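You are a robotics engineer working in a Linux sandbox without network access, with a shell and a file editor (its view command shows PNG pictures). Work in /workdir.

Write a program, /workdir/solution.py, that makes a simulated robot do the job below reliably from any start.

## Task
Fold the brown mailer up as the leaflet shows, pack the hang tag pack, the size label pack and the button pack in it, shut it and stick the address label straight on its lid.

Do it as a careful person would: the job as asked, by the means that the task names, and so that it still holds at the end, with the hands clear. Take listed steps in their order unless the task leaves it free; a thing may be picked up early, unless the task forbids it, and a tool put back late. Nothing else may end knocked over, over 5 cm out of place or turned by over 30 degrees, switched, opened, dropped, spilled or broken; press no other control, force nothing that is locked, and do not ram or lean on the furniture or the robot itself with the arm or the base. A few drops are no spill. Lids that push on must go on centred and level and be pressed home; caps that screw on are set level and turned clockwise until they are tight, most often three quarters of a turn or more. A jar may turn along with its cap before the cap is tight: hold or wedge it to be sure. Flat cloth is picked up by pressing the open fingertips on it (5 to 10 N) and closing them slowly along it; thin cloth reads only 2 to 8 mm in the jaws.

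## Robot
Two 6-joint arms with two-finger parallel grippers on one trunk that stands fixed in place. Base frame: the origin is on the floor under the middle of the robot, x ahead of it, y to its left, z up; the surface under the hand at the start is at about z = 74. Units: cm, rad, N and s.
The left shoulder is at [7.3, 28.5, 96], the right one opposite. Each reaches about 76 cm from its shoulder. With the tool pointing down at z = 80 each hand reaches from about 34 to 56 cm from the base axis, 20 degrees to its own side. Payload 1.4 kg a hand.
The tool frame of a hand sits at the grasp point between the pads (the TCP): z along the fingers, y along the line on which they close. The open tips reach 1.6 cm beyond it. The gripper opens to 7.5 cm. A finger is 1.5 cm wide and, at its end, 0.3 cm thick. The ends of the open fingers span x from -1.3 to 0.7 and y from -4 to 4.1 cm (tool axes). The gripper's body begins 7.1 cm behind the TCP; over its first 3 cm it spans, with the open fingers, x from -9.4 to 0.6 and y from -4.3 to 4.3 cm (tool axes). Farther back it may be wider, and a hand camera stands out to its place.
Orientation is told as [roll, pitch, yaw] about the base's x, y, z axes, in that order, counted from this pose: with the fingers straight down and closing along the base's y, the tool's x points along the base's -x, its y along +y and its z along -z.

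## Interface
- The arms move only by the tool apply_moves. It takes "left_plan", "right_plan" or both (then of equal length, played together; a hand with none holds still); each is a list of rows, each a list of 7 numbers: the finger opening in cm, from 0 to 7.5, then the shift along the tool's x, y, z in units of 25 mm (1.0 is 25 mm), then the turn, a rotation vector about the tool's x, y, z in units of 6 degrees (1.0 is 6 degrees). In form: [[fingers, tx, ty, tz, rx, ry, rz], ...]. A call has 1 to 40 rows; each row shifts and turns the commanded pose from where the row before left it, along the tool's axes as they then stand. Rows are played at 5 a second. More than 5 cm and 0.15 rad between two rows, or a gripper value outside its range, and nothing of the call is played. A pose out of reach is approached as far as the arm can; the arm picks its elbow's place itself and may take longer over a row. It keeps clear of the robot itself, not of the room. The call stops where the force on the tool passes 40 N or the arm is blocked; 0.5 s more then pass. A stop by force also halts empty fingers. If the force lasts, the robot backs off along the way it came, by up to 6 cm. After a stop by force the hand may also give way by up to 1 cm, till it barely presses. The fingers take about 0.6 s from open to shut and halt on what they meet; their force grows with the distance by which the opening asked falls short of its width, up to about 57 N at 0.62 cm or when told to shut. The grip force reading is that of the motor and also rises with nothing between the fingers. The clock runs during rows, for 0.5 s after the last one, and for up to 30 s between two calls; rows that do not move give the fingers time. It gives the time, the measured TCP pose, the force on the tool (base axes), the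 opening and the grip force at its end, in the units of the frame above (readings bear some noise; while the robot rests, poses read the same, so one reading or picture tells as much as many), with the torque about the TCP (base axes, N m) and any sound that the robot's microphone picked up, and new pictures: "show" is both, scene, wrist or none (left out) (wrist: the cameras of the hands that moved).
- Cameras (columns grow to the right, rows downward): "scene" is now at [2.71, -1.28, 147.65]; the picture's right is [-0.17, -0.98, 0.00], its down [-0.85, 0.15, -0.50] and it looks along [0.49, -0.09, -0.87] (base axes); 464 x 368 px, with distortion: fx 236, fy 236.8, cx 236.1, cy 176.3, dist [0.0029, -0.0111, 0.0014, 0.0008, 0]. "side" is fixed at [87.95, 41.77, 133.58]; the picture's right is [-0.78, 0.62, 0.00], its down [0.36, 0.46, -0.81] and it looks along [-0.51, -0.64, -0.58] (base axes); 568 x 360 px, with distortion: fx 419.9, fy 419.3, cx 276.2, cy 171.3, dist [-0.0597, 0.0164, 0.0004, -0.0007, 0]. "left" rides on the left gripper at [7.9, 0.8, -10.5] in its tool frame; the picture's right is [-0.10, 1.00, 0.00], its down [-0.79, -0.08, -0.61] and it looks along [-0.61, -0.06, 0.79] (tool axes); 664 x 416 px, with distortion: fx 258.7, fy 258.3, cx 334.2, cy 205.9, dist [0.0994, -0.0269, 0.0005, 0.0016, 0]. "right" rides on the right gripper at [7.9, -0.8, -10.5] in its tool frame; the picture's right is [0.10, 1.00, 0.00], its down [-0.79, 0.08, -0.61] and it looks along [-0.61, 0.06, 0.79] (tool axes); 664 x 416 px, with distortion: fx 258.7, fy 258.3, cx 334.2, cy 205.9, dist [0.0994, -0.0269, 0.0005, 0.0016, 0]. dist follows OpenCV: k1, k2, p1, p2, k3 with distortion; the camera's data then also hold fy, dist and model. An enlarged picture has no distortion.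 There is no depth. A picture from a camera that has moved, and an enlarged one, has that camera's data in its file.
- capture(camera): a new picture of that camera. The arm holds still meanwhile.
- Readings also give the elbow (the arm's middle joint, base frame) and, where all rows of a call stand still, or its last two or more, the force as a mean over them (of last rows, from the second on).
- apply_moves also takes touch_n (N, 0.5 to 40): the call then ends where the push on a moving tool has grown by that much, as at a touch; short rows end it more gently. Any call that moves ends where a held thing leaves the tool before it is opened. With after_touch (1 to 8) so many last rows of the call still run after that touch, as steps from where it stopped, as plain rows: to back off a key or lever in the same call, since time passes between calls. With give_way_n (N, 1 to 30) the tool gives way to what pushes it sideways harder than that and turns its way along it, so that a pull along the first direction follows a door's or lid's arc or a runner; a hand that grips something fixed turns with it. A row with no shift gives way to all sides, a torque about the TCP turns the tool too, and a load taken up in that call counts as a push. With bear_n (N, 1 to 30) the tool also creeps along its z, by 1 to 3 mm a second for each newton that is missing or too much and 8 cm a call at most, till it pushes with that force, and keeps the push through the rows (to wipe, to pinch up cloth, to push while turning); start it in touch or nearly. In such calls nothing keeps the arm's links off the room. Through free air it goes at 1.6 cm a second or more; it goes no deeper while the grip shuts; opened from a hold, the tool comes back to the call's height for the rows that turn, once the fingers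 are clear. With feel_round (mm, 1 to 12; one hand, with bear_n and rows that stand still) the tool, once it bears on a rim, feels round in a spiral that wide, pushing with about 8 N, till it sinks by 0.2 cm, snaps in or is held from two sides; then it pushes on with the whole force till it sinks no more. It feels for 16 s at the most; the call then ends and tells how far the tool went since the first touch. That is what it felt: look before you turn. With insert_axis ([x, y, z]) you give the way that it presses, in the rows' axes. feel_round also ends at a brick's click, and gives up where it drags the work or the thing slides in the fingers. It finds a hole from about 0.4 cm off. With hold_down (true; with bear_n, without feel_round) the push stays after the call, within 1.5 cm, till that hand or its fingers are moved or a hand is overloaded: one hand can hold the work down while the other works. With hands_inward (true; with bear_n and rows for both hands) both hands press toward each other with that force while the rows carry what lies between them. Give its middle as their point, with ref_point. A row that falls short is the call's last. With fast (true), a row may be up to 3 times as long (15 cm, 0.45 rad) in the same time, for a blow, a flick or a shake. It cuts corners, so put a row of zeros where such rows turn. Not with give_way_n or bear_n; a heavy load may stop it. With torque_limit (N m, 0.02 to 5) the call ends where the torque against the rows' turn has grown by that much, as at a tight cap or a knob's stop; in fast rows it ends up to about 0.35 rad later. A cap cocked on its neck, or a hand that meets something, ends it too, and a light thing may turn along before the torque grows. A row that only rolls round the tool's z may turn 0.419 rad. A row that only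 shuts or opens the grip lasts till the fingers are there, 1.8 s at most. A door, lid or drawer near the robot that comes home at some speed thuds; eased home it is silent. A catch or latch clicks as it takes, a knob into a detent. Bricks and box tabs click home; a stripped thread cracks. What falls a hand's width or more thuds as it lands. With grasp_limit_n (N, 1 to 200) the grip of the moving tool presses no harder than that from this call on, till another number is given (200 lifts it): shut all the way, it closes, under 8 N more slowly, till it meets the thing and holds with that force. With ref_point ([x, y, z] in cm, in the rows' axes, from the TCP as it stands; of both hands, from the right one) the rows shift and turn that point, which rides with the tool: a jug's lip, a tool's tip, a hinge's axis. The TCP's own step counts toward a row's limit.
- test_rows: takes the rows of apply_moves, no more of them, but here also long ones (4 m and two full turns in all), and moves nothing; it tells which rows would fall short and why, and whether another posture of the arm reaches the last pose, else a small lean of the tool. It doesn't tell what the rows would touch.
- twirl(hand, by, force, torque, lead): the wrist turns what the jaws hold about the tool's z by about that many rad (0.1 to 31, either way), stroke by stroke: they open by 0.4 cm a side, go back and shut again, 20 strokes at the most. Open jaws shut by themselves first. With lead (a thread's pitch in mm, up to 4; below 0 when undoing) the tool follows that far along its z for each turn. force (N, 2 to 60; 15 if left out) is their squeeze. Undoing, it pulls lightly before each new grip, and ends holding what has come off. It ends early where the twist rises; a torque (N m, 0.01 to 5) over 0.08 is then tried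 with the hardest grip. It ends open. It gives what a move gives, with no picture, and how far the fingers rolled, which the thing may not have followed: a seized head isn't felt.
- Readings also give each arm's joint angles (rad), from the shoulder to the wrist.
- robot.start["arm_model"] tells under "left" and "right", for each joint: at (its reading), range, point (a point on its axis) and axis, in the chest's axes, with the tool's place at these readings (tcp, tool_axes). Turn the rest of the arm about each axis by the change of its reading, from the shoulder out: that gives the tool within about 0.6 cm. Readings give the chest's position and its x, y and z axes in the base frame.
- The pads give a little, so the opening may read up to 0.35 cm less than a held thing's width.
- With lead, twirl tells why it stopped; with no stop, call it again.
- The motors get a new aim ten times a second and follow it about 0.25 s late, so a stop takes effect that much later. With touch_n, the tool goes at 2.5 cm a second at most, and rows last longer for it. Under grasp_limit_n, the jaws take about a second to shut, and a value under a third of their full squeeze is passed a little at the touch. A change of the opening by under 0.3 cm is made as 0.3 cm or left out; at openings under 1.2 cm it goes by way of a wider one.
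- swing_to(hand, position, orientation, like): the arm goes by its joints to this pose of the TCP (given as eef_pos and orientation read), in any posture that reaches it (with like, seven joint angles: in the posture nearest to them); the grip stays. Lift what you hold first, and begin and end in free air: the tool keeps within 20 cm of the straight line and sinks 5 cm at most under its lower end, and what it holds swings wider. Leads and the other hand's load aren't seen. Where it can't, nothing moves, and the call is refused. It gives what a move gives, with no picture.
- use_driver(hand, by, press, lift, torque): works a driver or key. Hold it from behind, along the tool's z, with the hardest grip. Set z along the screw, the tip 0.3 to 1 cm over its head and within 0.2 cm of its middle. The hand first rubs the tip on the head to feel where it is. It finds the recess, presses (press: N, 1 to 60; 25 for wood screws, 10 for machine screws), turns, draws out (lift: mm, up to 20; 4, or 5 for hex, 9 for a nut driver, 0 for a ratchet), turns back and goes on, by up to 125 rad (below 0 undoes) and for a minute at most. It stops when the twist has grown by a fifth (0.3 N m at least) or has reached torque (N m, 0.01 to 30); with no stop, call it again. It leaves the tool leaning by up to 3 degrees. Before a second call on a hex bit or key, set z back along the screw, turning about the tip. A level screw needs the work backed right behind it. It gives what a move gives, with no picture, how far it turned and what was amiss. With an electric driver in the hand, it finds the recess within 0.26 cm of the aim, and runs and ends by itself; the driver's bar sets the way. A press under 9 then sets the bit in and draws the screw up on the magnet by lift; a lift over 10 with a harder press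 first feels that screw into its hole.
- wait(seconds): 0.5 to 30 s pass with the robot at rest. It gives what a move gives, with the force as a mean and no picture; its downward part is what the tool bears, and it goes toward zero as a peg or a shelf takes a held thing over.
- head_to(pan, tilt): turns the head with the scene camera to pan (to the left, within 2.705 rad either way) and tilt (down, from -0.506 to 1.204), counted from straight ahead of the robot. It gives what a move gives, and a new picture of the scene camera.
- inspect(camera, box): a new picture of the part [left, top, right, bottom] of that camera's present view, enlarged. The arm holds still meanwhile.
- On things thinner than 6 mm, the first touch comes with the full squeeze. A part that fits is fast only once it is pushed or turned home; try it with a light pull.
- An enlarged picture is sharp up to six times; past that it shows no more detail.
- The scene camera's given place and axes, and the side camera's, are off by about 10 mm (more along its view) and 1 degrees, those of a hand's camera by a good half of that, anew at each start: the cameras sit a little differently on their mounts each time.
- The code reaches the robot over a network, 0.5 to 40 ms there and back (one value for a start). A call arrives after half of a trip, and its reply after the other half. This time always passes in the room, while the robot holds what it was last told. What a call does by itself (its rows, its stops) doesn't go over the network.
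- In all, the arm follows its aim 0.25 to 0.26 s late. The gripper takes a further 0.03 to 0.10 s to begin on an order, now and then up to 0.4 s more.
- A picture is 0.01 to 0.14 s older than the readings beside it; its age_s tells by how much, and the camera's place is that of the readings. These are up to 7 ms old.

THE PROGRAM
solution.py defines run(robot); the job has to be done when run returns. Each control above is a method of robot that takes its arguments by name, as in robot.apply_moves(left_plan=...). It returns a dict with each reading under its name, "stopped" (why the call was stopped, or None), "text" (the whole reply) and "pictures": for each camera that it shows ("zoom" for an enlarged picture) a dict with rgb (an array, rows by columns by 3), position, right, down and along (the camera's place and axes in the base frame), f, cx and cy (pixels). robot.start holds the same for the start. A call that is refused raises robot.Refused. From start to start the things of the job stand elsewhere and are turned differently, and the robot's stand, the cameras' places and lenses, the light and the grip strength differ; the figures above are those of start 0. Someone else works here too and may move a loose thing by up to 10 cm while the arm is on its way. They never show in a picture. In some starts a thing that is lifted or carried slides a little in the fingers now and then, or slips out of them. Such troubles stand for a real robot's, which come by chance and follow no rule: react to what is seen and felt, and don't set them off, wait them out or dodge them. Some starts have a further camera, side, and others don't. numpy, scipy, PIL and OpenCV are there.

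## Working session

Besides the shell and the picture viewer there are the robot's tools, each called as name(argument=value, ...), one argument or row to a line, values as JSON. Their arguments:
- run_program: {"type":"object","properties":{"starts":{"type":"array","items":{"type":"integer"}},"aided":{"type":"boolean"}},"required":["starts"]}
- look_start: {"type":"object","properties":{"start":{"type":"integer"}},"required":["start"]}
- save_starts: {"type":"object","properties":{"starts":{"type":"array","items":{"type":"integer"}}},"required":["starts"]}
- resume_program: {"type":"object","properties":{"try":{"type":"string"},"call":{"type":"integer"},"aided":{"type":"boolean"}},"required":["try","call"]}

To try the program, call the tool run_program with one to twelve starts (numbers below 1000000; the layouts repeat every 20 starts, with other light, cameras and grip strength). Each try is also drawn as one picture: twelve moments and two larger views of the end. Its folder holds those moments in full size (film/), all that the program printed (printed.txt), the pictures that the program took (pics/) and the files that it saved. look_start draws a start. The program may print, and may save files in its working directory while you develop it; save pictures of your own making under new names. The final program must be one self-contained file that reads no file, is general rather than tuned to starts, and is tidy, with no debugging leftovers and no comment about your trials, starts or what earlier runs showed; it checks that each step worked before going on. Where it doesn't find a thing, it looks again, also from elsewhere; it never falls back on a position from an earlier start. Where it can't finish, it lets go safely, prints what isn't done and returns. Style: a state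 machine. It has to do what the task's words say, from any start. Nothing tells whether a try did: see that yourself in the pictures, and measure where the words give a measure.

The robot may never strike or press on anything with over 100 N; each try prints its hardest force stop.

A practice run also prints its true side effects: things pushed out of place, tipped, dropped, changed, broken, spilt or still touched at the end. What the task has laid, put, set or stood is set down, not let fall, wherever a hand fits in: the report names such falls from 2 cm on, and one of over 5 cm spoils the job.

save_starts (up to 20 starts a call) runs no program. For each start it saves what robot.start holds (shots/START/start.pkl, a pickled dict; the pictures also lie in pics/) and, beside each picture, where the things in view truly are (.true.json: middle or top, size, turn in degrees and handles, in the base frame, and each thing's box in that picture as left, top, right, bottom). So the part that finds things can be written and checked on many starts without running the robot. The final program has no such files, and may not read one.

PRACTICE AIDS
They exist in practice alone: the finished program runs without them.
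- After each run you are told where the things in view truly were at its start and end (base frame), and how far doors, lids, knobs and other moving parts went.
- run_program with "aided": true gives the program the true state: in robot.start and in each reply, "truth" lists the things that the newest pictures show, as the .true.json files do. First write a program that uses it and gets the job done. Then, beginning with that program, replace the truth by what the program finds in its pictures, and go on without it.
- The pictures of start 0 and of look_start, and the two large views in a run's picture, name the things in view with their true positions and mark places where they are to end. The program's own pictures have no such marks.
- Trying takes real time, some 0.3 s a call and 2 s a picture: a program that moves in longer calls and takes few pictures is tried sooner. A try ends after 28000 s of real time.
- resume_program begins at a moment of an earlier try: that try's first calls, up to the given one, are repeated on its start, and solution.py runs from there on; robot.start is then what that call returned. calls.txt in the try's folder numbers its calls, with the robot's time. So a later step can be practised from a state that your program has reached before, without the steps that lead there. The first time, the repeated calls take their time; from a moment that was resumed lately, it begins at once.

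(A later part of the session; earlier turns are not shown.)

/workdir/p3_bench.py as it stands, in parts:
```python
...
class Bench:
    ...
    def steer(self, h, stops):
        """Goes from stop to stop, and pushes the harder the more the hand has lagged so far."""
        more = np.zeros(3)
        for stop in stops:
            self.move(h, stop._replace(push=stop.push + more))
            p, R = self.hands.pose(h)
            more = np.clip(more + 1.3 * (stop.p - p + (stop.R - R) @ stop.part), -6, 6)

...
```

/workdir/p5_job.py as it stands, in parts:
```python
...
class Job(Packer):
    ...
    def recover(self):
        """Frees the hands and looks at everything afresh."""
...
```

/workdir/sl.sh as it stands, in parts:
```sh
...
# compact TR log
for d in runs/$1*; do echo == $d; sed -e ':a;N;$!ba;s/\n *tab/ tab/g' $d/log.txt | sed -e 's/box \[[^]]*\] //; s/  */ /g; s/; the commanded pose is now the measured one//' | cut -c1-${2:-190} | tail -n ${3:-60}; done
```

```bash
cd /workdir; sed -e 's/; the commanded pose is now the measured one//; s/ (the readings are from after the stop)//; s/  */ /g' runs/119*/log.txt | cut -c1-220
```

```text
RESUME 507 750.5 750.5
- 507 roll_wall right
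 TR 514 roll_wall front=? back=86.3 rfe=? rbe=? ro=40.2 rt=7.5 ri=25.6 box [39.7 -4.2] -1 0 | r g=4.97 gf=0 tip=[ 2.75 -17.84 7.39] f=[ 3. 2. -3.] read=[-1. 0. -2.]
 TR 518 roll front=? back=? rfe=? rbe=? ro=57.4 rt=8.0 ri=26.5 box [39.7 -4.2] -1 0 | r g=4.97 gf=0 tip=[ 2.76 -14.77 8.56] f=[ 2. 2. -1.] read=[-1. -1. 0.]
 TR 522 roll front=? back=? rfe=? rbe=87.6 ro=76.1 rt=9.4 ri=29.3 box [39.7 -4.2] -1 0 | r g=4.97 gf=0 tip=[ 2.92 -11.04 8.91] f=[ 1. 2. -1.] read=[-1. -2. 1.]
 TR 526 roll front=? back=? rfe=90.3 rbe=90.0 ro=90.4 rt=17.1 ri=45.4 box [39.7 -4.2] -1 0 | r g=6.55 gf=1 tip=[ 2.87 -7.76 6.84] f=[ 1. 2. -3.] read=[-0. -2. 0.]
 TR 530 roll front=? back=? rfe=90.9 rbe=90.1 ro=90.4 rt=23.1 ri=59.7 box [39.7 -4.2] -1 0 | r g=6.88 gf=0 tip=[ 2.94 -6.95 5.81] f=[ 1. 2. -4.] read=[-1. -2. 3.]
 TR 534 roll front=? back=? rfe=90.8 rbe=90.0 ro=90.4 rt=23.5 ri=82.3 box [39.7 -4.2] -1 0 | r g=5.98 gf=1 tip=[ 2.99 -6.88 4.89] f=[-0. 0. -3.] read=[-1. 0. 0.]
 TR 538 roll front=? back=? rfe=89.3 rbe=89.4 ro=89.4 rt=22.3 ri=102.3 box [39.7 -4.2] -1 0 | r g=5.08 gf=0 tip=[ 2.9 -7.11 4.15] f=[-1. -1. -2.] read=[-1. 0. 1.]
 TR 542 roll front=? back=? rfe=89.1 rbe=89.3 ro=88.7 rt=19.0 ri=116.1 box [39.7 -4.2] -1 0 | r g=4.18 gf=0 tip=[ 2.91 -7.33 3.73] f=[-1. -2. -2.] read=[1. 1. 1.]
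 TR 546 roll front=? back=? rfe=89.9 rbe=89.9 ro=90.3 rt=21.3 ri=125.4 box [39.7 -4.2] -1 0 | r g=3.24 gf=2 tip=[ 2.78 -7.47 3.45] f=[ 0. -1. -2.] read=[-0. -1. 0.]
 STOP 547 stopped in row 2 (right hand): the held thing left the tool
 TR 551 roll front=? back=? rfe=89.8 rbe=89.8 ro=90.2 rt=33.2 ri=123.0 box [39.8 -4.4] -1 0 | r g=2.48 gf=4 tip=[ 2.9 -7.64 3.3 ] f=[ 1. 2. -3.] read=[-1. -1. 3.]
 TR 555 roll front=? back=? rfe=89.8 rbe=89.9 ro=90.3 rt=42.8 ri=123.6 box [39.8 -4.3] -1 0 | r g=1.73 gf=13 tip=[ 2.89 -7.97 3.11] f=[ 1. 0. -3.] read=[-2. -2. 3.]
 TR 560 roll_wall front=? back=? rfe=89.9 rbe=90.0 ro=90.4 rt=50.2 ri=123.0 box [39.8 -4.3] -1 0 | r g=1.37 gf=8 tip=[ 3.06 -8.3 2.32] f=[ 1. -0. -11.] read=[-1. -1. 12.]
 TR 565 press front=? back=? rfe=89.9 rbe=90.0 ro=90.4 rt=50.8 ri=122.7 box [39.8 -4.3] -1 0 | r g=1.33 gf=8 tip=[ 3.14 -8.34 2.31] f=[-0. -0. -7.] read=[-2. -2. 10.]
 TR 570 press front=? back=? rfe=90.0 rbe=90.0 ro=90.4 rt=51.9 ri=122.6 box [39.8 -4.3] -1 0 | r g=1.33 gf=8 tip=[ 3.14 -8.39 2.24] f=[-1. -1. -5.] read=[-2. -2. 7.]
 TR 575 press front=? back=? rfe=90.0 rbe=90.0 ro=90.4 rt=53.8 ri=122.3 box [39.8 -4.3] -1 0 | r g=1.37 gf=8 tip=[ 3.09 -8.42 2.2 ] f=[-1. -2. -5.] read=[-1. -4. 6.]
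 TR 580 press front=? back=? rfe=90.0 rbe=90.0 ro=90.4 rt=54.9 ri=121.8 box [39.8 -4.3] -1 0 | r g=1.33 gf=7 tip=[ 2.94 -8.39 1.87] f=[ 1. -3. -14.] read=[-0. -2. 19.]
 STOP 581 stopped in row 3 (right hand): the held thing left the tool
 TR 586 press front=? back=? rfe=90.0 rbe=90.0 ro=90.4 rt=60.7 ri=118.9 box [40. -4.2] -0 0 | r g=1.30 gf=4 tip=[ 2.79 -8.65 1.43] f=[ 2. -2. -19.] read=[-1. -0. 26.]
 TR 591 press front=? back=? rfe=89.9 rbe=89.8 ro=90.3 rt=64.4 ri=115.4 box [40. -4.2] -0 0 | r g=1.30 gf=4 tip=[ 2.72 -8.7 1.2 ] f=[ 4. -2. -24.] read=[-1. -1. 30.]
 TR 596 press front=? back=? rfe=89.8 rbe=89.8 ro=90.3 rt=66.7 ri=113.0 box [40. -4.2] -0 0 | r g=1.26 gf=2 tip=[ 2.83 -8.77 1.24] f=[ 5. -1. -26.] read=[-2. 1. 34.]
 TR 601 press front=? back=? rfe=89.8 rbe=89.8 ro=90.3 rt=68.1 ri=111.1 box [40. -4.2] -0 0 | r g=1.26 gf=2 tip=[ 2.93 -8.8 1.32] f=[ 5. -1. -25.] read=[-3. 0. 32.]
 TR 606 press front=? back=? rfe=89.8 rbe=89.8 ro=90.3 rt=69.4 ri=109.5 box [40. -4.2] -0 0 | r g=1.22 gf=1 tip=[ 2.98 -8.74 1.35] f=[ 5. -0. -25.] read=[-3. 1. 30.]
 TR 611 press front=? back=? rfe=89.5 rbe=89.5 ro=89.8 rt=69.9 ri=108.9 box [40. -4.2] -0 0 | r g=1.22 gf=0 tip=[ 3.02 -8.68 1.35] f=[ 4. 0. -25.] read=[-3. 2. 32.]
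 TR 616 press front=? back=? rfe=89.5 rbe=89.5 ro=89.7 rt=70.0 ri=108.8 box [40. -4.2] -0 0 | r g=1.19 gf=0 tip=[ 3.04 -8.67 1.37] f=[ 4. 1. -25.] read=[-3. 4. 31.]
 TR 621 press front=? back=? rfe=89.5 rbe=89.5 ro=89.8 rt=70.0 ri=108.8 box [40. -4.2] -0 0 | r g=1.22 gf=0 tip=[ 3.01 -8.69 1.34] f=[ 4. -1. -24.] read=[-3. 2. 29.]
 TR 626 press front=? back=? rfe=89.7 rbe=89.6 ro=90.0 rt=69.3 ri=109.4 box [40. -4.2] -0 0 | r g=1.26 gf=2 tip=[ 2.95 -8.73 1.28] f=[ 3. -2. -23.] read=[-4. -1. 30.]
 TR 631 press front=? back=? rfe=89.5 rbe=89.5 ro=89.8 rt=69.9 ri=108.8 box [40. -4.2] -0 0 | r g=1.22 gf=1 tip=[ 2.99 -8.69 1.3 ] f=[ 4. -1. -25.] read=[-3. -0. 32.]
 TR 636 press front=? back=? rfe=89.5 rbe=89.5 ro=89.7 rt=70.1 ri=108.5 box [40. -4.2] -0 0 | r g=1.19 gf=0 tip=[ 3.02 -8.66 1.34] f=[ 5. 0. -26.] read=[-2. 3. 31.]
 TR 641 press front=? back=? rfe=89.5 rbe=89.5 ro=89.8 rt=69.6 ri=109.0 box [40. -4.2] -0 0 | r g=1.22 gf=0 tip=[ 3.74 -8.31 2.22] f=[ 1. 1. -7.] read=[-3. 0. 11.]
 TR 646 press front=? back=? rfe=89.6 rbe=89.6 ro=90.0 rt=67.8 ri=112.2 box [40. -4.2] -0 0 | r g=1.22 gf=1 tip=[ 3.36 -8.48 1.92] f=[ 1. -1. -3.] read=[-1. -0. 6.]
 TR 651 press front=? back=? rfe=90.0 rbe=90.0 ro=90.4 rt=69.2 ri=110.8 box [40. -4.2] -0 0 | r g=1.30 gf=5 tip=[ 3.35 -8.51 1.9 ] f=[-2. -3. 1.] read=[-1. -1. 7.]
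 TR 656 press front=? back=? rfe=90.0 rbe=90.0 ro=90.4 rt=69.2 ri=110.8 box [40. -4.2] -0 0 | r g=1.30 gf=5 tip=[ 3.35 -8.51 1.9 ] f=[ 2. -4. -15.] read=[-1. -2. 7.]
 TR 661 press front=? back=? rfe=90.0 rbe=90.0 ro=90.4 rt=69.2 ri=110.8 box [40. -4.2] -0 0 | r g=1.30 gf=6 tip=[ 3.35 -8.51 1.9 ] f=[ 3. -4. -20.] read=[-1. -2. 7.]
 TR 666 press front=? back=? rfe=90.0 rbe=90.0 ro=90.4 rt=69.2 ri=110.8 box [40. -4.2] -0 0 | r g=1.30 gf=5 tip=[ 3.35 -8.51 1.9 ] f=[ 5. -4. -26.] read=[-2. -1. 7.]
 TR 671 press front=? back=? rfe=90.0 rbe=90.0 ro=90.4 rt=70.4 ri=109.6 box [40. -4.2] -0 0 | r g=1.30 gf=4 tip=[ 3.33 -8.57 1.78] f=[ 6. -3. -31.] read=[-1. -1. 12.]
 TR 676 press front=? back=? rfe=90.0 rbe=90.0 ro=90.4 rt=71.8 ri=108.3 box [40. -4.2] -0 0 | r g=1.26 gf=2 tip=[ 3.37 -8.6 1.78] f=[ 7. -3. -32.] read=[-1. -0. 14.]
 TR 681 press front=? back=? rfe=89.9 rbe=89.8 ro=90.3 rt=73.3 ri=105.8 box [40. -4.2] -0 0 | r g=1.22 gf=1 tip=[ 3.4 -8.5 1.78] f=[ 6. -2. -32.] read=[-2. 1. 13.]
 TR 686 press front=? back=? rfe=89.5 rbe=89.6 ro=89.9 rt=75.3 ri=103.9 box [40. -4.3] -0 0 | r g=1.22 gf=0 tip=[ 3.42 -8.44 1.8 ] f=[ 7. -2. -33.] read=[-1. 0. 14.]
 TR 691 press front=? back=? rfe=89.5 rbe=89.5 ro=89.6 rt=78.0 ri=101.2 box [40. -4.3] -0 0 | r g=1.19 gf=0 tip=[ 3.43 -8.44 1.78] f=[ 6. -2. -33.] read=[-1. 1. 13.]
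 TR 696 press front=? back=? rfe=89.5 rbe=89.5 ro=89.6 rt=79.6 ri=99.6 box [40. -4.3] -0 0 | r g=1.19 gf=0 tip=[ 3.44 -8.39 1.76] f=[ 7. -1. -33.] read=[-1. 1. 13.]
 SOUND 697 heard: click, click
 TR 701 press front=? back=? rfe=89.4 rbe=89.5 ro=89.5 rt=80.5 ri=98.8 box [40. -4.3] -0 0 | r g=1.19 gf=0 tip=[ 3.46 -8.37 1.75] f=[ 7. -1. -33.] read=[-1. 1. 14.]
 seat right True calls 141
 TR 706 roll_wall front=? back=? rfe=? rbe=? ro=? rt=77.5 ri=101.7 box [40.3 -4.4] 2 3 | r g=1.22 gf=0 tip=[ 6.74 -6.72 10.06] f=[ 17. 3. -25.] read=[-1. -1. -2.]
 TR 711 roll_wall front=87.9 back=89.4 rfe=? rbe=? ro=? rt=77.5 ri=? box [40.3 -4.4] 2 3 | r g=3.02 gf=0 tip=[-1.24 -7.03 17.2 ] f=[ 8. 2. -22.] read=[ 2. 2. -1.]
 LOOK 716 t=813 [40.5 -4.5] 1 TILT 3 | pred ro=90 rt=85 ri=95 | front=88 back=89 lfe=83 lbe=88 lo=40 lt=5 li=29 rfe=90 rbe=90 ro=90 rt=82 ri=102 rw=2 | share 0.75
- 719 pinch_wall right
 LOOK 729 t=830 [40.3 -4.6] 1 | pred back=88 | front=88 back=89 lfe=83 lbe=85 lo=40 li=32 rfe=90 rbe=90 ro=90 rt=77 ri=103 | share 0.78
- 729 roll_wall left
 STOP 735 stopped in row 5 (left hand): the held thing left the tool
 SOUND 740 heard: click, click
 seat left True calls 4
 LOOK 747 t=856 [40.5 -4.6] 0 | pred lo=90 lt=85 li=95 | front=89 back=89 lfe=90 lbe=90 lo=90 lt=78 li=101 lw=3 rfe=90 rbe=90 ro=90 rt=77 ri=103 | share 0.77
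 LOOK 756 t=867 [40.5 -4.6] 0 | pred | front=89 back=88 lfe=90 lbe=90 lo=90 lt=78 li=101 rfe=90 rbe=90 ro=90 rt=76 ri=104 | share 0.92 WRONG rt=82/76
 packs htp [ 49. -26.] 111 slp [ 55. -35.] -0 bp [ 28. -34.] 0
- 766 pack hang tag pack 128.92541945373586 0 0
- 766 take_pack hang tag pack 128.92541945373586 0
 LOOK 787 t=907 [40.4 -4.6] 1 | pred | front=89 back=88 lfe=90 lbe=90 lo=90 lt=78 li=101 rfe=90 rbe=90 ro=90 rt=76 ri=104 | share 0.93 WRONG rt=82/76
 packs slp [ 55. -35.] -0 bp [ 28. -34.] 0
- 795 pack size label pack 179.84019406891923 10 1
- 795 take_pack size label pack 179.84019406891923 10
 LOOK 816 t=944 [40.5 -4.6] 0 | pred | front=89 back=88 lfe=90 lbe=90 lo=90 lt=78 li=101 rfe=90 rbe=90 ro=90 rt=76 ri=104 | share 0.93 WRONG rt=82/76
 packs bp [ 28. -34.] 0
- 822 pack button pack 180.14028764725572 0 2
- 822 take_pack button pack 180.14028764725572 0
 LOOK 843 t=978 [40.4 -4.6] 0 | pred | front=89 back=88 lfe=90 lbe=90 lo=90 lt=78 li=101 rfe=90 rbe=90 ro=90 rt=76 ri=104 | share 0.94 WRONG rt=82/76
- 843 crease_wings
 LOOK 863 t=1009 [41.5 -4.8] 2 | pred lid=0 lw=62 rw=62 | front=89 back=89 lfe=90 lbe=90 lo=90 lt=78 li=101 lw=60 rfe=90 rbe=90 ro=90 rt=76 ri=104 rw=61 | share 0.89 WRONG rt=82/76
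- 863 flatten_wings
 LOOK 881 t=1033 [42.7 -4.8] 2 | pred lid=1 lw=90 rw=90 | front=89 back=92 lid=-4 lfe=90 lbe=90 lo=90 lt=78 li=101 lw=93 rfe=90 rbe=90 ro=90 rt=76 ri=104 rw=92 | share 0.91 WRONG rt=82/76
- 881 crease_tuck
 LOOK 899 t=1063 [42.7 -4.9] 2 | pred lid=-4 tuck=33 | front=89 back=93 lid=-5 tuck=33 lfe=90 lbe=90 lo=90 lt=78 li=101 lw=93 rfe=90 rbe=90 ro=90 rt=76 ri=104 rw=92 | share 0.90 WRONG rt=82/76 tuck=41/33
- 899 shut_lid
 TR 906 shut_lid lid=1.3 tuck=32.7 back=90.0 box [42.7 -4.9] 3 0 | r g=5.40 gf=0 tip=[ 7.19 1.63 21.88] f=[ 0. -0. -0.] read=[-5. -4. -2.]
 TR 908 shut_lid lid=28.5 tuck=47.5 back=91.2 box [42.7 -4.9] 3 0 | r g=5.40 gf=0 tip=[ 0.03 1.43 17.6 ] f=[-1. 0. -1.] read=[3. 0. 2.]
 TR 910 steer lid=38.6 tuck=54.9 box [42.7 -4.9] 3 0 | r g=5.40 gf=0 tip=[-1.56 1.29 15.45] f=[ 0. 0. -2.] read=[1. 1. 3.]
 TR 912 steer lid=45.4 tuck=62.4 box [42.7 -4.9] 3 0 | r g=5.40 gf=1 tip=[-2.31 1.2 13.88] f=[ 2. 1. -2.] read=[0. 1. 2.]
 TR 914 steer lid=45.9 tuck=68.6 box [42.7 -4.9] 3 0 | r g=5.44 gf=1 tip=[-2.17 1.15 13.47] f=[ 5. 1. -5.] read=[-7. -3. 4.]
 TR 916 steer lid=49.2 tuck=79.6 box [42.7 -4.9] 3 0 | r g=5.44 gf=1 tip=[-2.09 1.17 12.16] f=[ 5. 1. -4.] read=[-7. -3. 3.]
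 TR 918 steer lid=49.1 tuck=94.1 box [42.7 -4.9] 3 0 | r g=5.44 gf=2 tip=[-1.36 1.21 11.54] f=[ 6. 2. -4.] read=[-7. -2. 3.]
 TR 920 steer lid=52.5 tuck=97.3 box [42.7 -4.9] 3 0 | r g=5.44 gf=2 tip=[-1.54 1.26 10.57] f=[ 5. 2. -4.] read=[-8. -5. 3.]
 TR 922 steer lid=54.4 tuck=101.5 box [42.7 -4.9] 3 0 | r g=5.44 gf=2 tip=[-1.47 1.26 10.21] f=[ 6. 2. -4.] read=[-7. -3. 3.]
 TR 924 steer lid=58.3 tuck=109.3 box [42.7 -4.9] 3 0 | r g=5.44 gf=3 tip=[-1.36 1.27 9.6 ] f=[ 6. 3. -3.] read=[-1. 1. 3.]
 TR 926 steer lid=55.0 tuck=119.9 box [42.7 -4.9] 3 0 | r g=5.44 gf=2 tip=[-0.81 1.71 9.32] f=[ 6. 3. -3.] read=[-2. -2. 3.]
 TR 928 steer lid=48.8 tuck=130.2 box [42.7 -4.9] 3 0 | r g=5.44 gf=1 tip=[0.01 2.28 9.02] f=[ 3. 2. -2.] read=[1. 2. 2.]
 TR 930 steer lid=50.2 tuck=131.1 box [42.7 -4.9] 3 0 | r g=5.44 gf=2 tip=[-0.2 2.44 8.63] f=[ 1. 0. -1.] read=[1. 2. 3.]
 TR 932 steer lid=51.2 tuck=130.4 box [42.7 -4.9] 3 0 | r g=5.44 gf=2 tip=[-0.51 2.35 8.19] f=[-1. -1. -1.] read=[2. 2. 1.]
 TR 934 shut_lid lid=56.9 tuck=126.6 back=91.2 box [42.7 -4.9] 3 0 | r g=5.47 gf=4 tip=[-1.25 2.31 8.2 ] f=[-4. -1. -4.] read=[ 1. -1. 4.]
 TR 936 shut_lid lid=58.2 tuck=126.0 back=91.2 box [42.7 -4.9] 3 0 | r g=5.54 gf=8 tip=[-1.19 2.21 8.43] f=[ -2. 0. -20.] read=[-2. -1. 19.]
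 STOP 937 stopped in row 8 (right hand): the held thing left the tool
 TR 939 shut_lid lid=32.3 tuck=73.4 back=91.1 box [42.7 -5.3] 2 0 | r g=5.40 gf=0 tip=[-2.56 1.59 15.23] f=[ 0. 0. -1.] read=[-3. -2. -1.]
 LOOK 948 t=1104 [42.8 -5.1] 1 | pred lid=91 tuck=88 | front=89 back=91 lid=32 tuck=73 lfe=90 lbe=90 lo=90 lt=78 li=101 lw=93 rfe=90 rbe=90 ro=90 rt=75 ri=104 rw=92 | share 0.97 WRONG rt=82/75
- 948 raise_lid
 TR 955 raise_lid lid=-20.3 tuck=63.6 box [42.7 -5.3] 2 0 | r g=0.00 gf=44 tip=[ 6.45 0. 18.06] f=[ 1. -0. -1.] read=[-3. -1. -0.]
 TR 957 raise_lid lid=-3.4 tuck=64.9 box [42.7 -5.3] 2 0 | r g=0.00 gf=44 tip=[-5.79 -0.15 17.8 ] f=[-1. 0. 1.] read=[ 0. -1. -1.]
 LOOK 966 t=1133 [42.8 -5.3] 1 | pred lid=2 tuck=73 | front=90 back=89 lid=-2 tuck=65 lfe=90 lbe=90 lo=90 lt=78 li=101 lw=93 rfe=90 rbe=90 ro=90 rt=75 ri=104 rw=92 | share 0.87 WRONG rt=82/75
- 966 shut_lid
 TR 973 shut_lid lid=-2.7 tuck=67.1 back=89.3 box [42.7 -5.3] 2 0 | r g=5.40 gf=0 tip=[ 5.44 1.52 20.69] f=[ 0. 0. -1.] read=[2. 2. 1.]
 TR 975 shut_lid lid=24.0 tuck=87.6 back=90.5 box [42.7 -5.3] 2 0 | r g=5.40 gf=0 tip=[-0.31 1.44 15.73] f=[-1. 0. -1.] read=[2. 2. 1.]
 TR 977 steer lid=26.0 tuck=82.1 box [42.7 -5.3] 2 0 | r g=5.40 gf=0 tip=[-1.87 1.44 15.27] f=[-2. 0. 0.] read=[3. 1. 2.]
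 TR 979 steer lid=29.5 tuck=89.6 box [42.7 -5.3] 2 0 | r g=5.40 gf=0 tip=[-1.95 1.46 14.12] f=[-0. 0. -1.] read=[1. 1. 2.]
 TR 981 steer lid=29.4 tuck=97.4 box [42.7 -5.3] 2 0 | r g=5.40 gf=0 tip=[-1.6 1.57 13.51] f=[ 1. 0. -3.] read=[-1. -1. 2.]
 TR 983 steer lid=28.9 tuck=108.9 box [42.7 -5.3] 2 0 | r g=5.44 gf=1 tip=[-0.79 1.5 12.52] f=[ 0. 0. -3.] read=[-3. -2. 0.]
 TR 985 steer lid=29.3 tuck=118.0 box [42.7 -5.3] 2 0 | r g=5.44 gf=2 tip=[-0.13 1.62 11.58] f=[ 0. 0. -4.] read=[-1. 2. 3.]
 TR 987 steer lid=35.3 tuck=116.6 box [42.7 -5.3] 2 0 | r g=5.44 gf=2 tip=[-0.51 1.71 11.1 ] f=[-1. -0. -5.] read=[1. 2. 3.]
 TR 989 steer lid=42.4 tuck=120.2 box [42.7 -5.3] 2 0 | r g=5.44 gf=2 tip=[-0.74 1.71 10.31] f=[-1. -0. -4.] read=[4. 4. 6.]
 TR 991 steer lid=45.5 tuck=119.8 box [42.7 -5.3] 2 0 | r g=5.44 gf=2 tip=[-0.93 1.63 9.96] f=[-1. -0. -5.] read=[1. 2. 5.]
 TR 993 steer lid=50.1 tuck=119.7 box [42.7 -5.3] 2 0 | r g=5.44 gf=2 tip=[-1.19 1.59 9.48] f=[-1. -1. -4.] read=[2. 2. 5.]
 TR 995 steer lid=55.8 tuck=119.5 box [42.7 -5.3] 2 0 | r g=5.44 gf=2 tip=[-1.46 1.57 8.84] f=[-1. -1. -4.] read=[2. 3. 4.]
 TR 997 steer lid=61.5 tuck=119.3 box [42.7 -5.3] 2 0 | r g=5.44 gf=3 tip=[-1.73 1.61 8.19] f=[-1. -1. -3.] read=[2. 4. 5.]
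 TR 999 steer lid=67.4 tuck=119.1 box [42.7 -5.3] 2 0 | r g=5.44 gf=3 tip=[-1.87 1.57 7.5 ] f=[-2. -1. -2.] read=[2. 3. 2.]
 TR 1001 shut_lid lid=65.6 tuck=115.8 back=91.2 box [42.7 -5.3] 2 0 | r g=5.47 gf=3 tip=[-2.17 1.62 7.99] f=[-3. 0. -4.] read=[ 0. -2. 4.]
 TR 1003 shut_lid lid=72.6 tuck=106.6 back=90.2 box [42.7 -5.3] 2 0 | r g=5.65 gf=14 tip=[-2.27 1.56 7.87] f=[ -1. 0. -18.] read=[-3. 1. 18.]
 STOP 1004 stopped in row 6 (right hand): the held thing left the tool
 TR 1006 shut_lid lid=40.2 tuck=73.4 back=90.6 box [42.8 -5.6] 2 0 | r g=5.40 gf=0 tip=[-2.66 1.56 14.8 ] f=[-0. 0. 1.] read=[0. 0. 0.]
 LOOK 1015 t=1172 [42.9 -5.6] 1 | pred lid=91 tuck=88 | front=89 back=93 lid=40 tuck=73 lfe=90 lbe=90 lo=90 lt=78 li=102 lw=92 rfe=90 rbe=90 ro=90 rt=75 ri=104 rw=92 | share 0.94 WRONG rt=82/75
- 1015 raise_lid
 TR 1022 raise_lid lid=-20.8 tuck=64.2 box [42.8 -5.6] 2 0 | r g=0.00 gf=39 tip=[ 6.39 -0.04 18.1 ] f=[ 1. -0. -1.] read=[-2. -1. -0.]
 TR 1024 raise_lid lid=-4.1 tuck=64.3 box [42.8 -5.6] 2 0 | r g=0.00 gf=39 tip=[-5.81 0.01 17.62] f=[-1. -0. 1.] read=[ 1. -1. -1.]
 LOOK 1033 t=1200 [42.8 -5.6] 1 | pred lid=2 tuck=75 | front=90 back=90 lid=-4 tuck=64 lfe=90 lbe=90 lo=90 lt=78 li=101 lw=92 rfe=90 rbe=90 ro=90 rt=75 ri=104 rw=92 | share 0.92 WRONG rt=82/75
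- 1033 shut_lid
 TR 1040 shut_lid lid=-4.1 tuck=64.3 back=89.3 box [42.8 -5.7] 2 0 | r g=5.40 gf=0 tip=[ 5.94 1.54 20.85] f=[ 0. -0. -1.] read=[2. 1. 1.]
 TR 1042 shut_lid lid=27.8 tuck=81.5 back=90.3 box [42.8 -5.7] 2 0 | r g=5.40 gf=0 tip=[-0.41 1.47 15.77] f=[-0. 0. -1.] read=[2. 2. 3.]
 TR 1044 steer lid=28.3 tuck=79.3 box [42.8 -5.7] 2 0 | r g=5.40 gf=0 tip=[-2.2 1.47 15.12] f=[-1. 0. 0.] read=[ 0. 0. -0.]
 TR 1046 steer lid=29.8 tuck=89.7 box [42.8 -5.7] 2 0 | r g=5.40 gf=0 tip=[-1.91 1.44 14.12] f=[ 0. 0. -1.] read=[0. 1. 2.]
 TR 1048 steer lid=30.1 tuck=98.2 box [42.8 -5.7] 2 0 | r g=5.40 gf=0 tip=[-1.44 1.36 13.43] f=[ 1. 1. -2.] read=[3. 3. 1.]
 TR 1050 steer lid=32.0 tuck=108.2 box [42.8 -5.7] 2 0 | r g=5.44 gf=1 tip=[-1. 1.4 12.21] f=[ 1. 0. -2.] read=[-4. -4. 0.]
 TR 1052 steer lid=31.7 tuck=114.7 box [42.8 -5.7] 2 0 | r g=5.44 gf=1 tip=[-0.41 1.51 11.64] f=[ 1. 0. -3.] read=[-4. -2. 1.]
 TR 1054 steer lid=36.4 tuck=116.2 box [42.8 -5.7] 2 0 | r g=5.44 gf=2 tip=[-0.54 1.76 11.04] f=[-0. 1. -5.] read=[-2. -1. 4.]
 TR 1056 steer lid=41.9 tuck=120.6 box [42.8 -5.7] 2 0 | r g=5.44 gf=2 tip=[-0.7 1.8 10.32] f=[-0. -0. -4.] read=[5. 3. 6.]
 TR 1058 steer lid=44.7 tuck=120.5 box [42.8 -5.7] 2 0 | r g=5.44 gf=2 tip=[-0.82 1.67 10. ] f=[-1. -0. -4.] read=[2. 2. 5.]
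 TR 1060 steer lid=49.2 tuck=120.5 box [42.8 -5.7] 2 0 | r g=5.44 gf=3 tip=[-1.04 1.54 9.54] f=[-1. -1. -4.] read=[3. 2. 4.]
 TR 1062 steer lid=54.4 tuck=120.4 box [42.8 -5.7] 2 0 | r g=5.44 gf=2 tip=[-1.43 1.67 8.94] f=[-1. -1. -4.] read=[3. 4. 3.]
 TR 1064 steer lid=59.7 tuck=120.3 box [42.8 -5.7] 2 0 | r g=5.44 gf=3 tip=[-1.55 1.51 8.29] f=[-1. -1. -3.] read=[1. 1. 3.]
 TR 1066 steer lid=65.8 tuck=120.2 box [42.8 -5.7] 2 0 | r g=5.44 gf=3 tip=[-1.8 1.65 7.61] f=[-2. -1. -2.] read=[3. 3. 2.]
 TR 1068 shut_lid lid=66.1 tuck=115.9 back=91.2 box [42.8 -5.7] 2 0 | r g=5.47 gf=4 tip=[-2.19 1.61 7.99] f=[-3. -0. -4.] read=[ 0. -1. 3.]
 TR 1070 shut_lid lid=73.3 tuck=107.5 back=89.4 box [42.8 -5.7] 2 0 | r g=5.65 gf=14 tip=[-2.17 1.56 7.86] f=[ -1. 1. -18.] read=[-3. 1. 18.]
 STOP 1071 stopped in row 6 (right hand): the held thing left the tool
 TR 1073 shut_lid lid=38.9 tuck=73.4 back=90.5 box [42.8 -5.9] 2 0 | r g=5.40 gf=0 tip=[-2.56 1.52 15.08] f=[ 0. 0. -1.] read=[-0. -1. -1.]
 LOOK 1082 t=1240 [42.9 -5.9] 1 | pred lid=91 tuck=88 | front=89 back=92 lid=39 tuck=73 lfe=90 lbe=90 lo=90 lt=78 li=101 lw=92 rfe=90 rbe=90 ro=90 rt=75 ri=104 rw=92 | share 0.95 WRONG rt=82/75 ri=98/104
- 1082 raise_lid
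 TR 1089 raise_lid lid=-20.9 tuck=63.7 box [42.8 -5.9] 2 0 | r g=0.00 gf=41 tip=[ 6.45 0.02 18.06] f=[ 1. 0. -1.] read=[-3. -2. -1.]
 TR 1091 raise_lid lid=-4.1 tuck=64.0 box [42.8 -5.9] 2 0 | r g=0.00 gf=42 tip=[-5.85 -0.07 17.65] f=[-1. -0. 1.] read=[ 1. 1. -1.]
 LOOK 1100 t=1268 [42.9 -5.9] 1 | pred lid=2 tuck=75 | front=90 back=87 tuck=64 lfe=90 lbe=90 lo=90 lt=78 li=101 lw=92 rfe=90 rbe=90 ro=90 rt=75 ri=104 rw=92 | share 0.90 WRONG rt=82/75 ri=98/104
- 1100 shut_lid
 TR 1107 shut_lid lid=-2.7 tuck=67.7 back=89.4 box [42.8 -6. ] 2 0 | r g=5.40 gf=0 tip=[ 4.76 1.55 20.81] f=[ 1. 0. -1.] read=[-3. -2. -0.]
 TR 1109 shut_lid lid=24.9 tuck=85.3 back=89.7 box [42.8 -6. ] 2 0 | r g=5.36 gf=0 tip=[-0.56 1.52 15.75] f=[-0. -0. -0.] read=[3. 3. 2.]
 TR 1111 steer lid=28.6 tuck=79.5 box [42.8 -6. ] 2 0 | r g=5.40 gf=0 tip=[-2.05 1.36 15.14] f=[-1. 0. 0.] read=[-0. 0. 1.]
 TR 1113 steer lid=30.8 tuck=89.5 box [42.8 -6. ] 2 0 | r g=5.36 gf=0 tip=[-1.94 1.41 14.05] f=[ 0. 0. -1.] read=[2. 1. 2.]
 TR 1115 steer lid=31.4 tuck=96.5 box [42.8 -6. ] 2 0 | r g=5.40 gf=1 tip=[-1.61 1.33 13.43] f=[ 1. 0. -2.] read=[2. 3. 1.]
 TR 1117 steer lid=33.3 tuck=108.4 box [42.8 -6. ] 2 0 | r g=5.40 gf=1 tip=[-1.03 1.51 12.12] f=[ 1. 0. -2.] read=[-4. -4. 1.]
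 TR 1119 steer lid=32.6 tuck=115.0 box [42.8 -6. ] 2 0 | r g=5.40 gf=0 tip=[-0.34 1.55 11.61] f=[ 1. 1. -3.] read=[-4. -3. 2.]
 TR 1121 steer lid=37.6 tuck=116.1 box [42.8 -6. ] 2 0 | r g=5.44 gf=2 tip=[-0.52 1.68 11.03] f=[-0. 0. -5.] read=[-4. -4. 4.]
 TR 1123 steer lid=42.5 tuck=119.4 box [42.8 -6. ] 2 0 | r g=5.40 gf=1 tip=[-0.7 1.74 10.39] f=[-0. 0. -4.] read=[1. 2. 4.]
 TR 1125 steer lid=45.5 tuck=119.4 box [42.8 -6. ] 2 0 | r g=5.44 gf=2 tip=[-0.84 1.64 10.03] f=[-0. -0. -4.] read=[-1. 1. 5.]
 TR 1127 steer lid=50.1 tuck=119.1 box [42.8 -6. ] 2 0 | r g=5.44 gf=2 tip=[-1.2 1.76 9.62] f=[ 0. -0. -4.] read=[4. 3. 4.]
 TR 1129 steer lid=56.8 tuck=118.7 box [42.8 -6. ] 2 0 | r g=5.44 gf=2 tip=[-1.48 1.58 8.85] f=[-0. -1. -4.] read=[1. 2. 4.]
 TR 1131 steer lid=62.8 tuck=118.4 box [42.8 -6. ] 2 0 | r g=5.44 gf=2 tip=[-1.68 1.54 8.17] f=[-0. -1. -3.] read=[2. 2. 3.]
 TR 1133 steer lid=68.8 tuck=118.2 box [42.8 -6. ] 2 0 | r g=5.44 gf=3 tip=[-1.91 1.57 7.44] f=[-1. -1. -1.] read=[2. 2. 2.]
 TR 1135 shut_lid lid=67.7 tuck=114.0 back=91.2 box [42.8 -6. ] 2 0 | r g=5.44 gf=3 tip=[-2.33 1.63 7.89] f=[-3. 0. -4.] read=[-1. -1. 2.]
 TR 1137 shut_lid lid=76.1 tuck=102.4 back=89.8 box [42.8 -6. ] 2 0 | r g=5.65 gf=14 tip=[-2.42 1.63 7.71] f=[ -1. 1. -18.] read=[-4. -0. 16.]
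 STOP 1138 stopped in row 6 (right hand): the held thing left the tool
 TR 1140 shut_lid lid=75.4 tuck=100.3 back=89.8 box [42.8 -6.5] 2 0 | r g=5.40 gf=0 tip=[-2.71 1.44 14.58] f=[-0. -0. 1.] read=[-2. -2. -1.]
 LOOK 1149 t=1309 [42.9 -6.5] 1 | pred lid=91 tuck=88 | front=90 back=92 lid=75 tuck=100 lfe=90 lbe=90 lo=90 lt=78 li=101 lw=92 rfe=90 rbe=90 ro=90 rt=75 ri=104 rw=92 | share 0.94 WRONG rt=82/75 tuck=112/100 ri=98/104
- 1149 shut_lid
 TR 1156 shut_lid lid=91.4 tuck=88.1 back=91.0 box [42.8 -6.5] 2 0 | r g=5.36 gf=0 tip=[-3.47 1.23 6.46] f=[ -0. 0. -14.] read=[-0. 1. 15.]
 TR 1158 shut_lid lid=91.4 tuck=88.2 back=91.0 box [42.8 -6.5] 2 0 | r g=5.40 gf=0 tip=[-2.69 1.58 14.68] f=[-0. -0. 1.] read=[-4. -4. -1.]
 LOOK 1167 t=1334 [42.9 -6.6] 1 | pred lid=91 tuck=88 | front=89 back=91 lid=91 tuck=88 lfe=90 lbe=90 lo=90 lt=79 li=100 lw=92 rfe=90 rbe=90 ro=90 rt=75 ri=104 rw=92 | share 0.93 WRONG rt=82/75 ri=98/104
 label (array([49.47, 26.36, 81.73]), np.float64(36.39705737058817)) (array([49.49, 26.56, 81.5 ]), np.float64(36.58799758064373))
- 1173 take_label
- 1179 stick_label
 hang [-0.21 0.25] true (array([ 3.3 , -0.39, -0.07]), np.float64(0.11980297791043881))
- 1193 rub_label
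 LOOK 1204 t=1394 [42.9 -6.5] 2 | pred lid=89 | front=89 back=91 lid=91 tuck=88 lfe=90 lbe=90 lo=90 lt=79 li=100 lw=92 rfe=90 rbe=90 ro=90 rt=75 ri=104 rw=92 | share 0.96 WRONG rt=82/75 ri=98/104
PRINT The label lies 0.5 cm from its place, turned by -0 degrees; the lid is at 89 degrees.
label in box frame [ 0.66 -2.31 6.4 ] 1.0 2
END DONE 1204 1394.5
```

```bash
cd /workdir
ls runs/119_start132/pics | grep -v json | tail -150 | tr '\n' ' ' | cut -c1-2500; grep -n "^1003 \|^49[0-9] " runs/119_start132/calls.txt | head
```

```text
667_side.png 668_scene.png 669_right.png 670_left.png 672_side.png 673_scene.png 674_right.png 675_left.png 677_side.png 678_scene.png 679_right.png 680_left.png 682_side.png 683_scene.png 684_right.png 685_left.png 687_side.png 688_scene.png 689_right.png 690_left.png 692_side.png 693_scene.png 694_right.png 695_left.png 697_side.png 698_scene.png 699_right.png 700_left.png 702_side.png 703_scene.png 704_right.png 705_left.png 707_side.png 708_scene.png 709_right.png 710_left.png 712_side.png 713_scene.png 714_right.png 715_left.png 717_side.png 718_scene.png 719_right.png 720_left.png 722_side.png 723_scene.png 724_right.png 725_left.png 727_side.png 728_scene.png 729_right.png 730_left.png 732_side.png 733_scene.png 734_right.png 735_left.png 737_side.png 738_scene.png 739_right.png 740_left.png 742_side.png 743_scene.png 744_right.png 745_left.png 747_side.png 748_scene.png 749_right.png 750_left.png 752_side.png 753_scene.png 754_right.png 755_left.png 757_side.png 758_scene.png 759_right.png 760_left.png 762_side.png 763_scene.png 764_right.png 765_left.png 768_scene.png 769_zoom.png 770_right.png 781_scene.png 782_zoom.png 783_left.png 799_scene.png 800_zoom.png 801_left.png 807_scene.png 808_zoom.png 809_left.png 810_right.png 815_scene.png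 816_zoom.png 817_scene.png 818_zoom.png 819_scene.png 820_zoom.png 823_right.png 838_scene.png 839_zoom.png 840_left.png 841_right.png 846_scene.png 847_zoom.png 848_scene.png 849_zoom.png 852_right.png 867_scene.png 868_zoom.png 869_left.png 870_right.png 875_scene.png 876_zoom.png 879_right.png 894_scene.png 895_zoom.png 896_left.png 897_right.png 914_scene.png 915_zoom.png 916_left.png 917_right.png 932_scene.png 933_zoom.png 934_left.png 935_right.png 950_scene.png 951_zoom.png 952_left.png 953_right.png 960_side.png 962_side.png 964_side.png 966_side.png 968_side.png 970_side.png 972_side.png 974_side.png 976_side.png 978_side.png 980_side.png 982_side.png 984_side.png 986_side.png 988_side.png 990_side.png 993_side.png 999_scene.png 
490:490 727.7 s apply_moves
491:491 730.8 s apply_moves
492:492 732.8 s apply_moves
493:493 733.5 s swing_to
494:494 734.8 s apply_moves
495:495 735.9 s apply_moves
496:496 737.0 s apply_moves
497:497 737.8 s apply_moves
498:498 738.7 s apply_moves
499:499 740.0 s apply_moves
```

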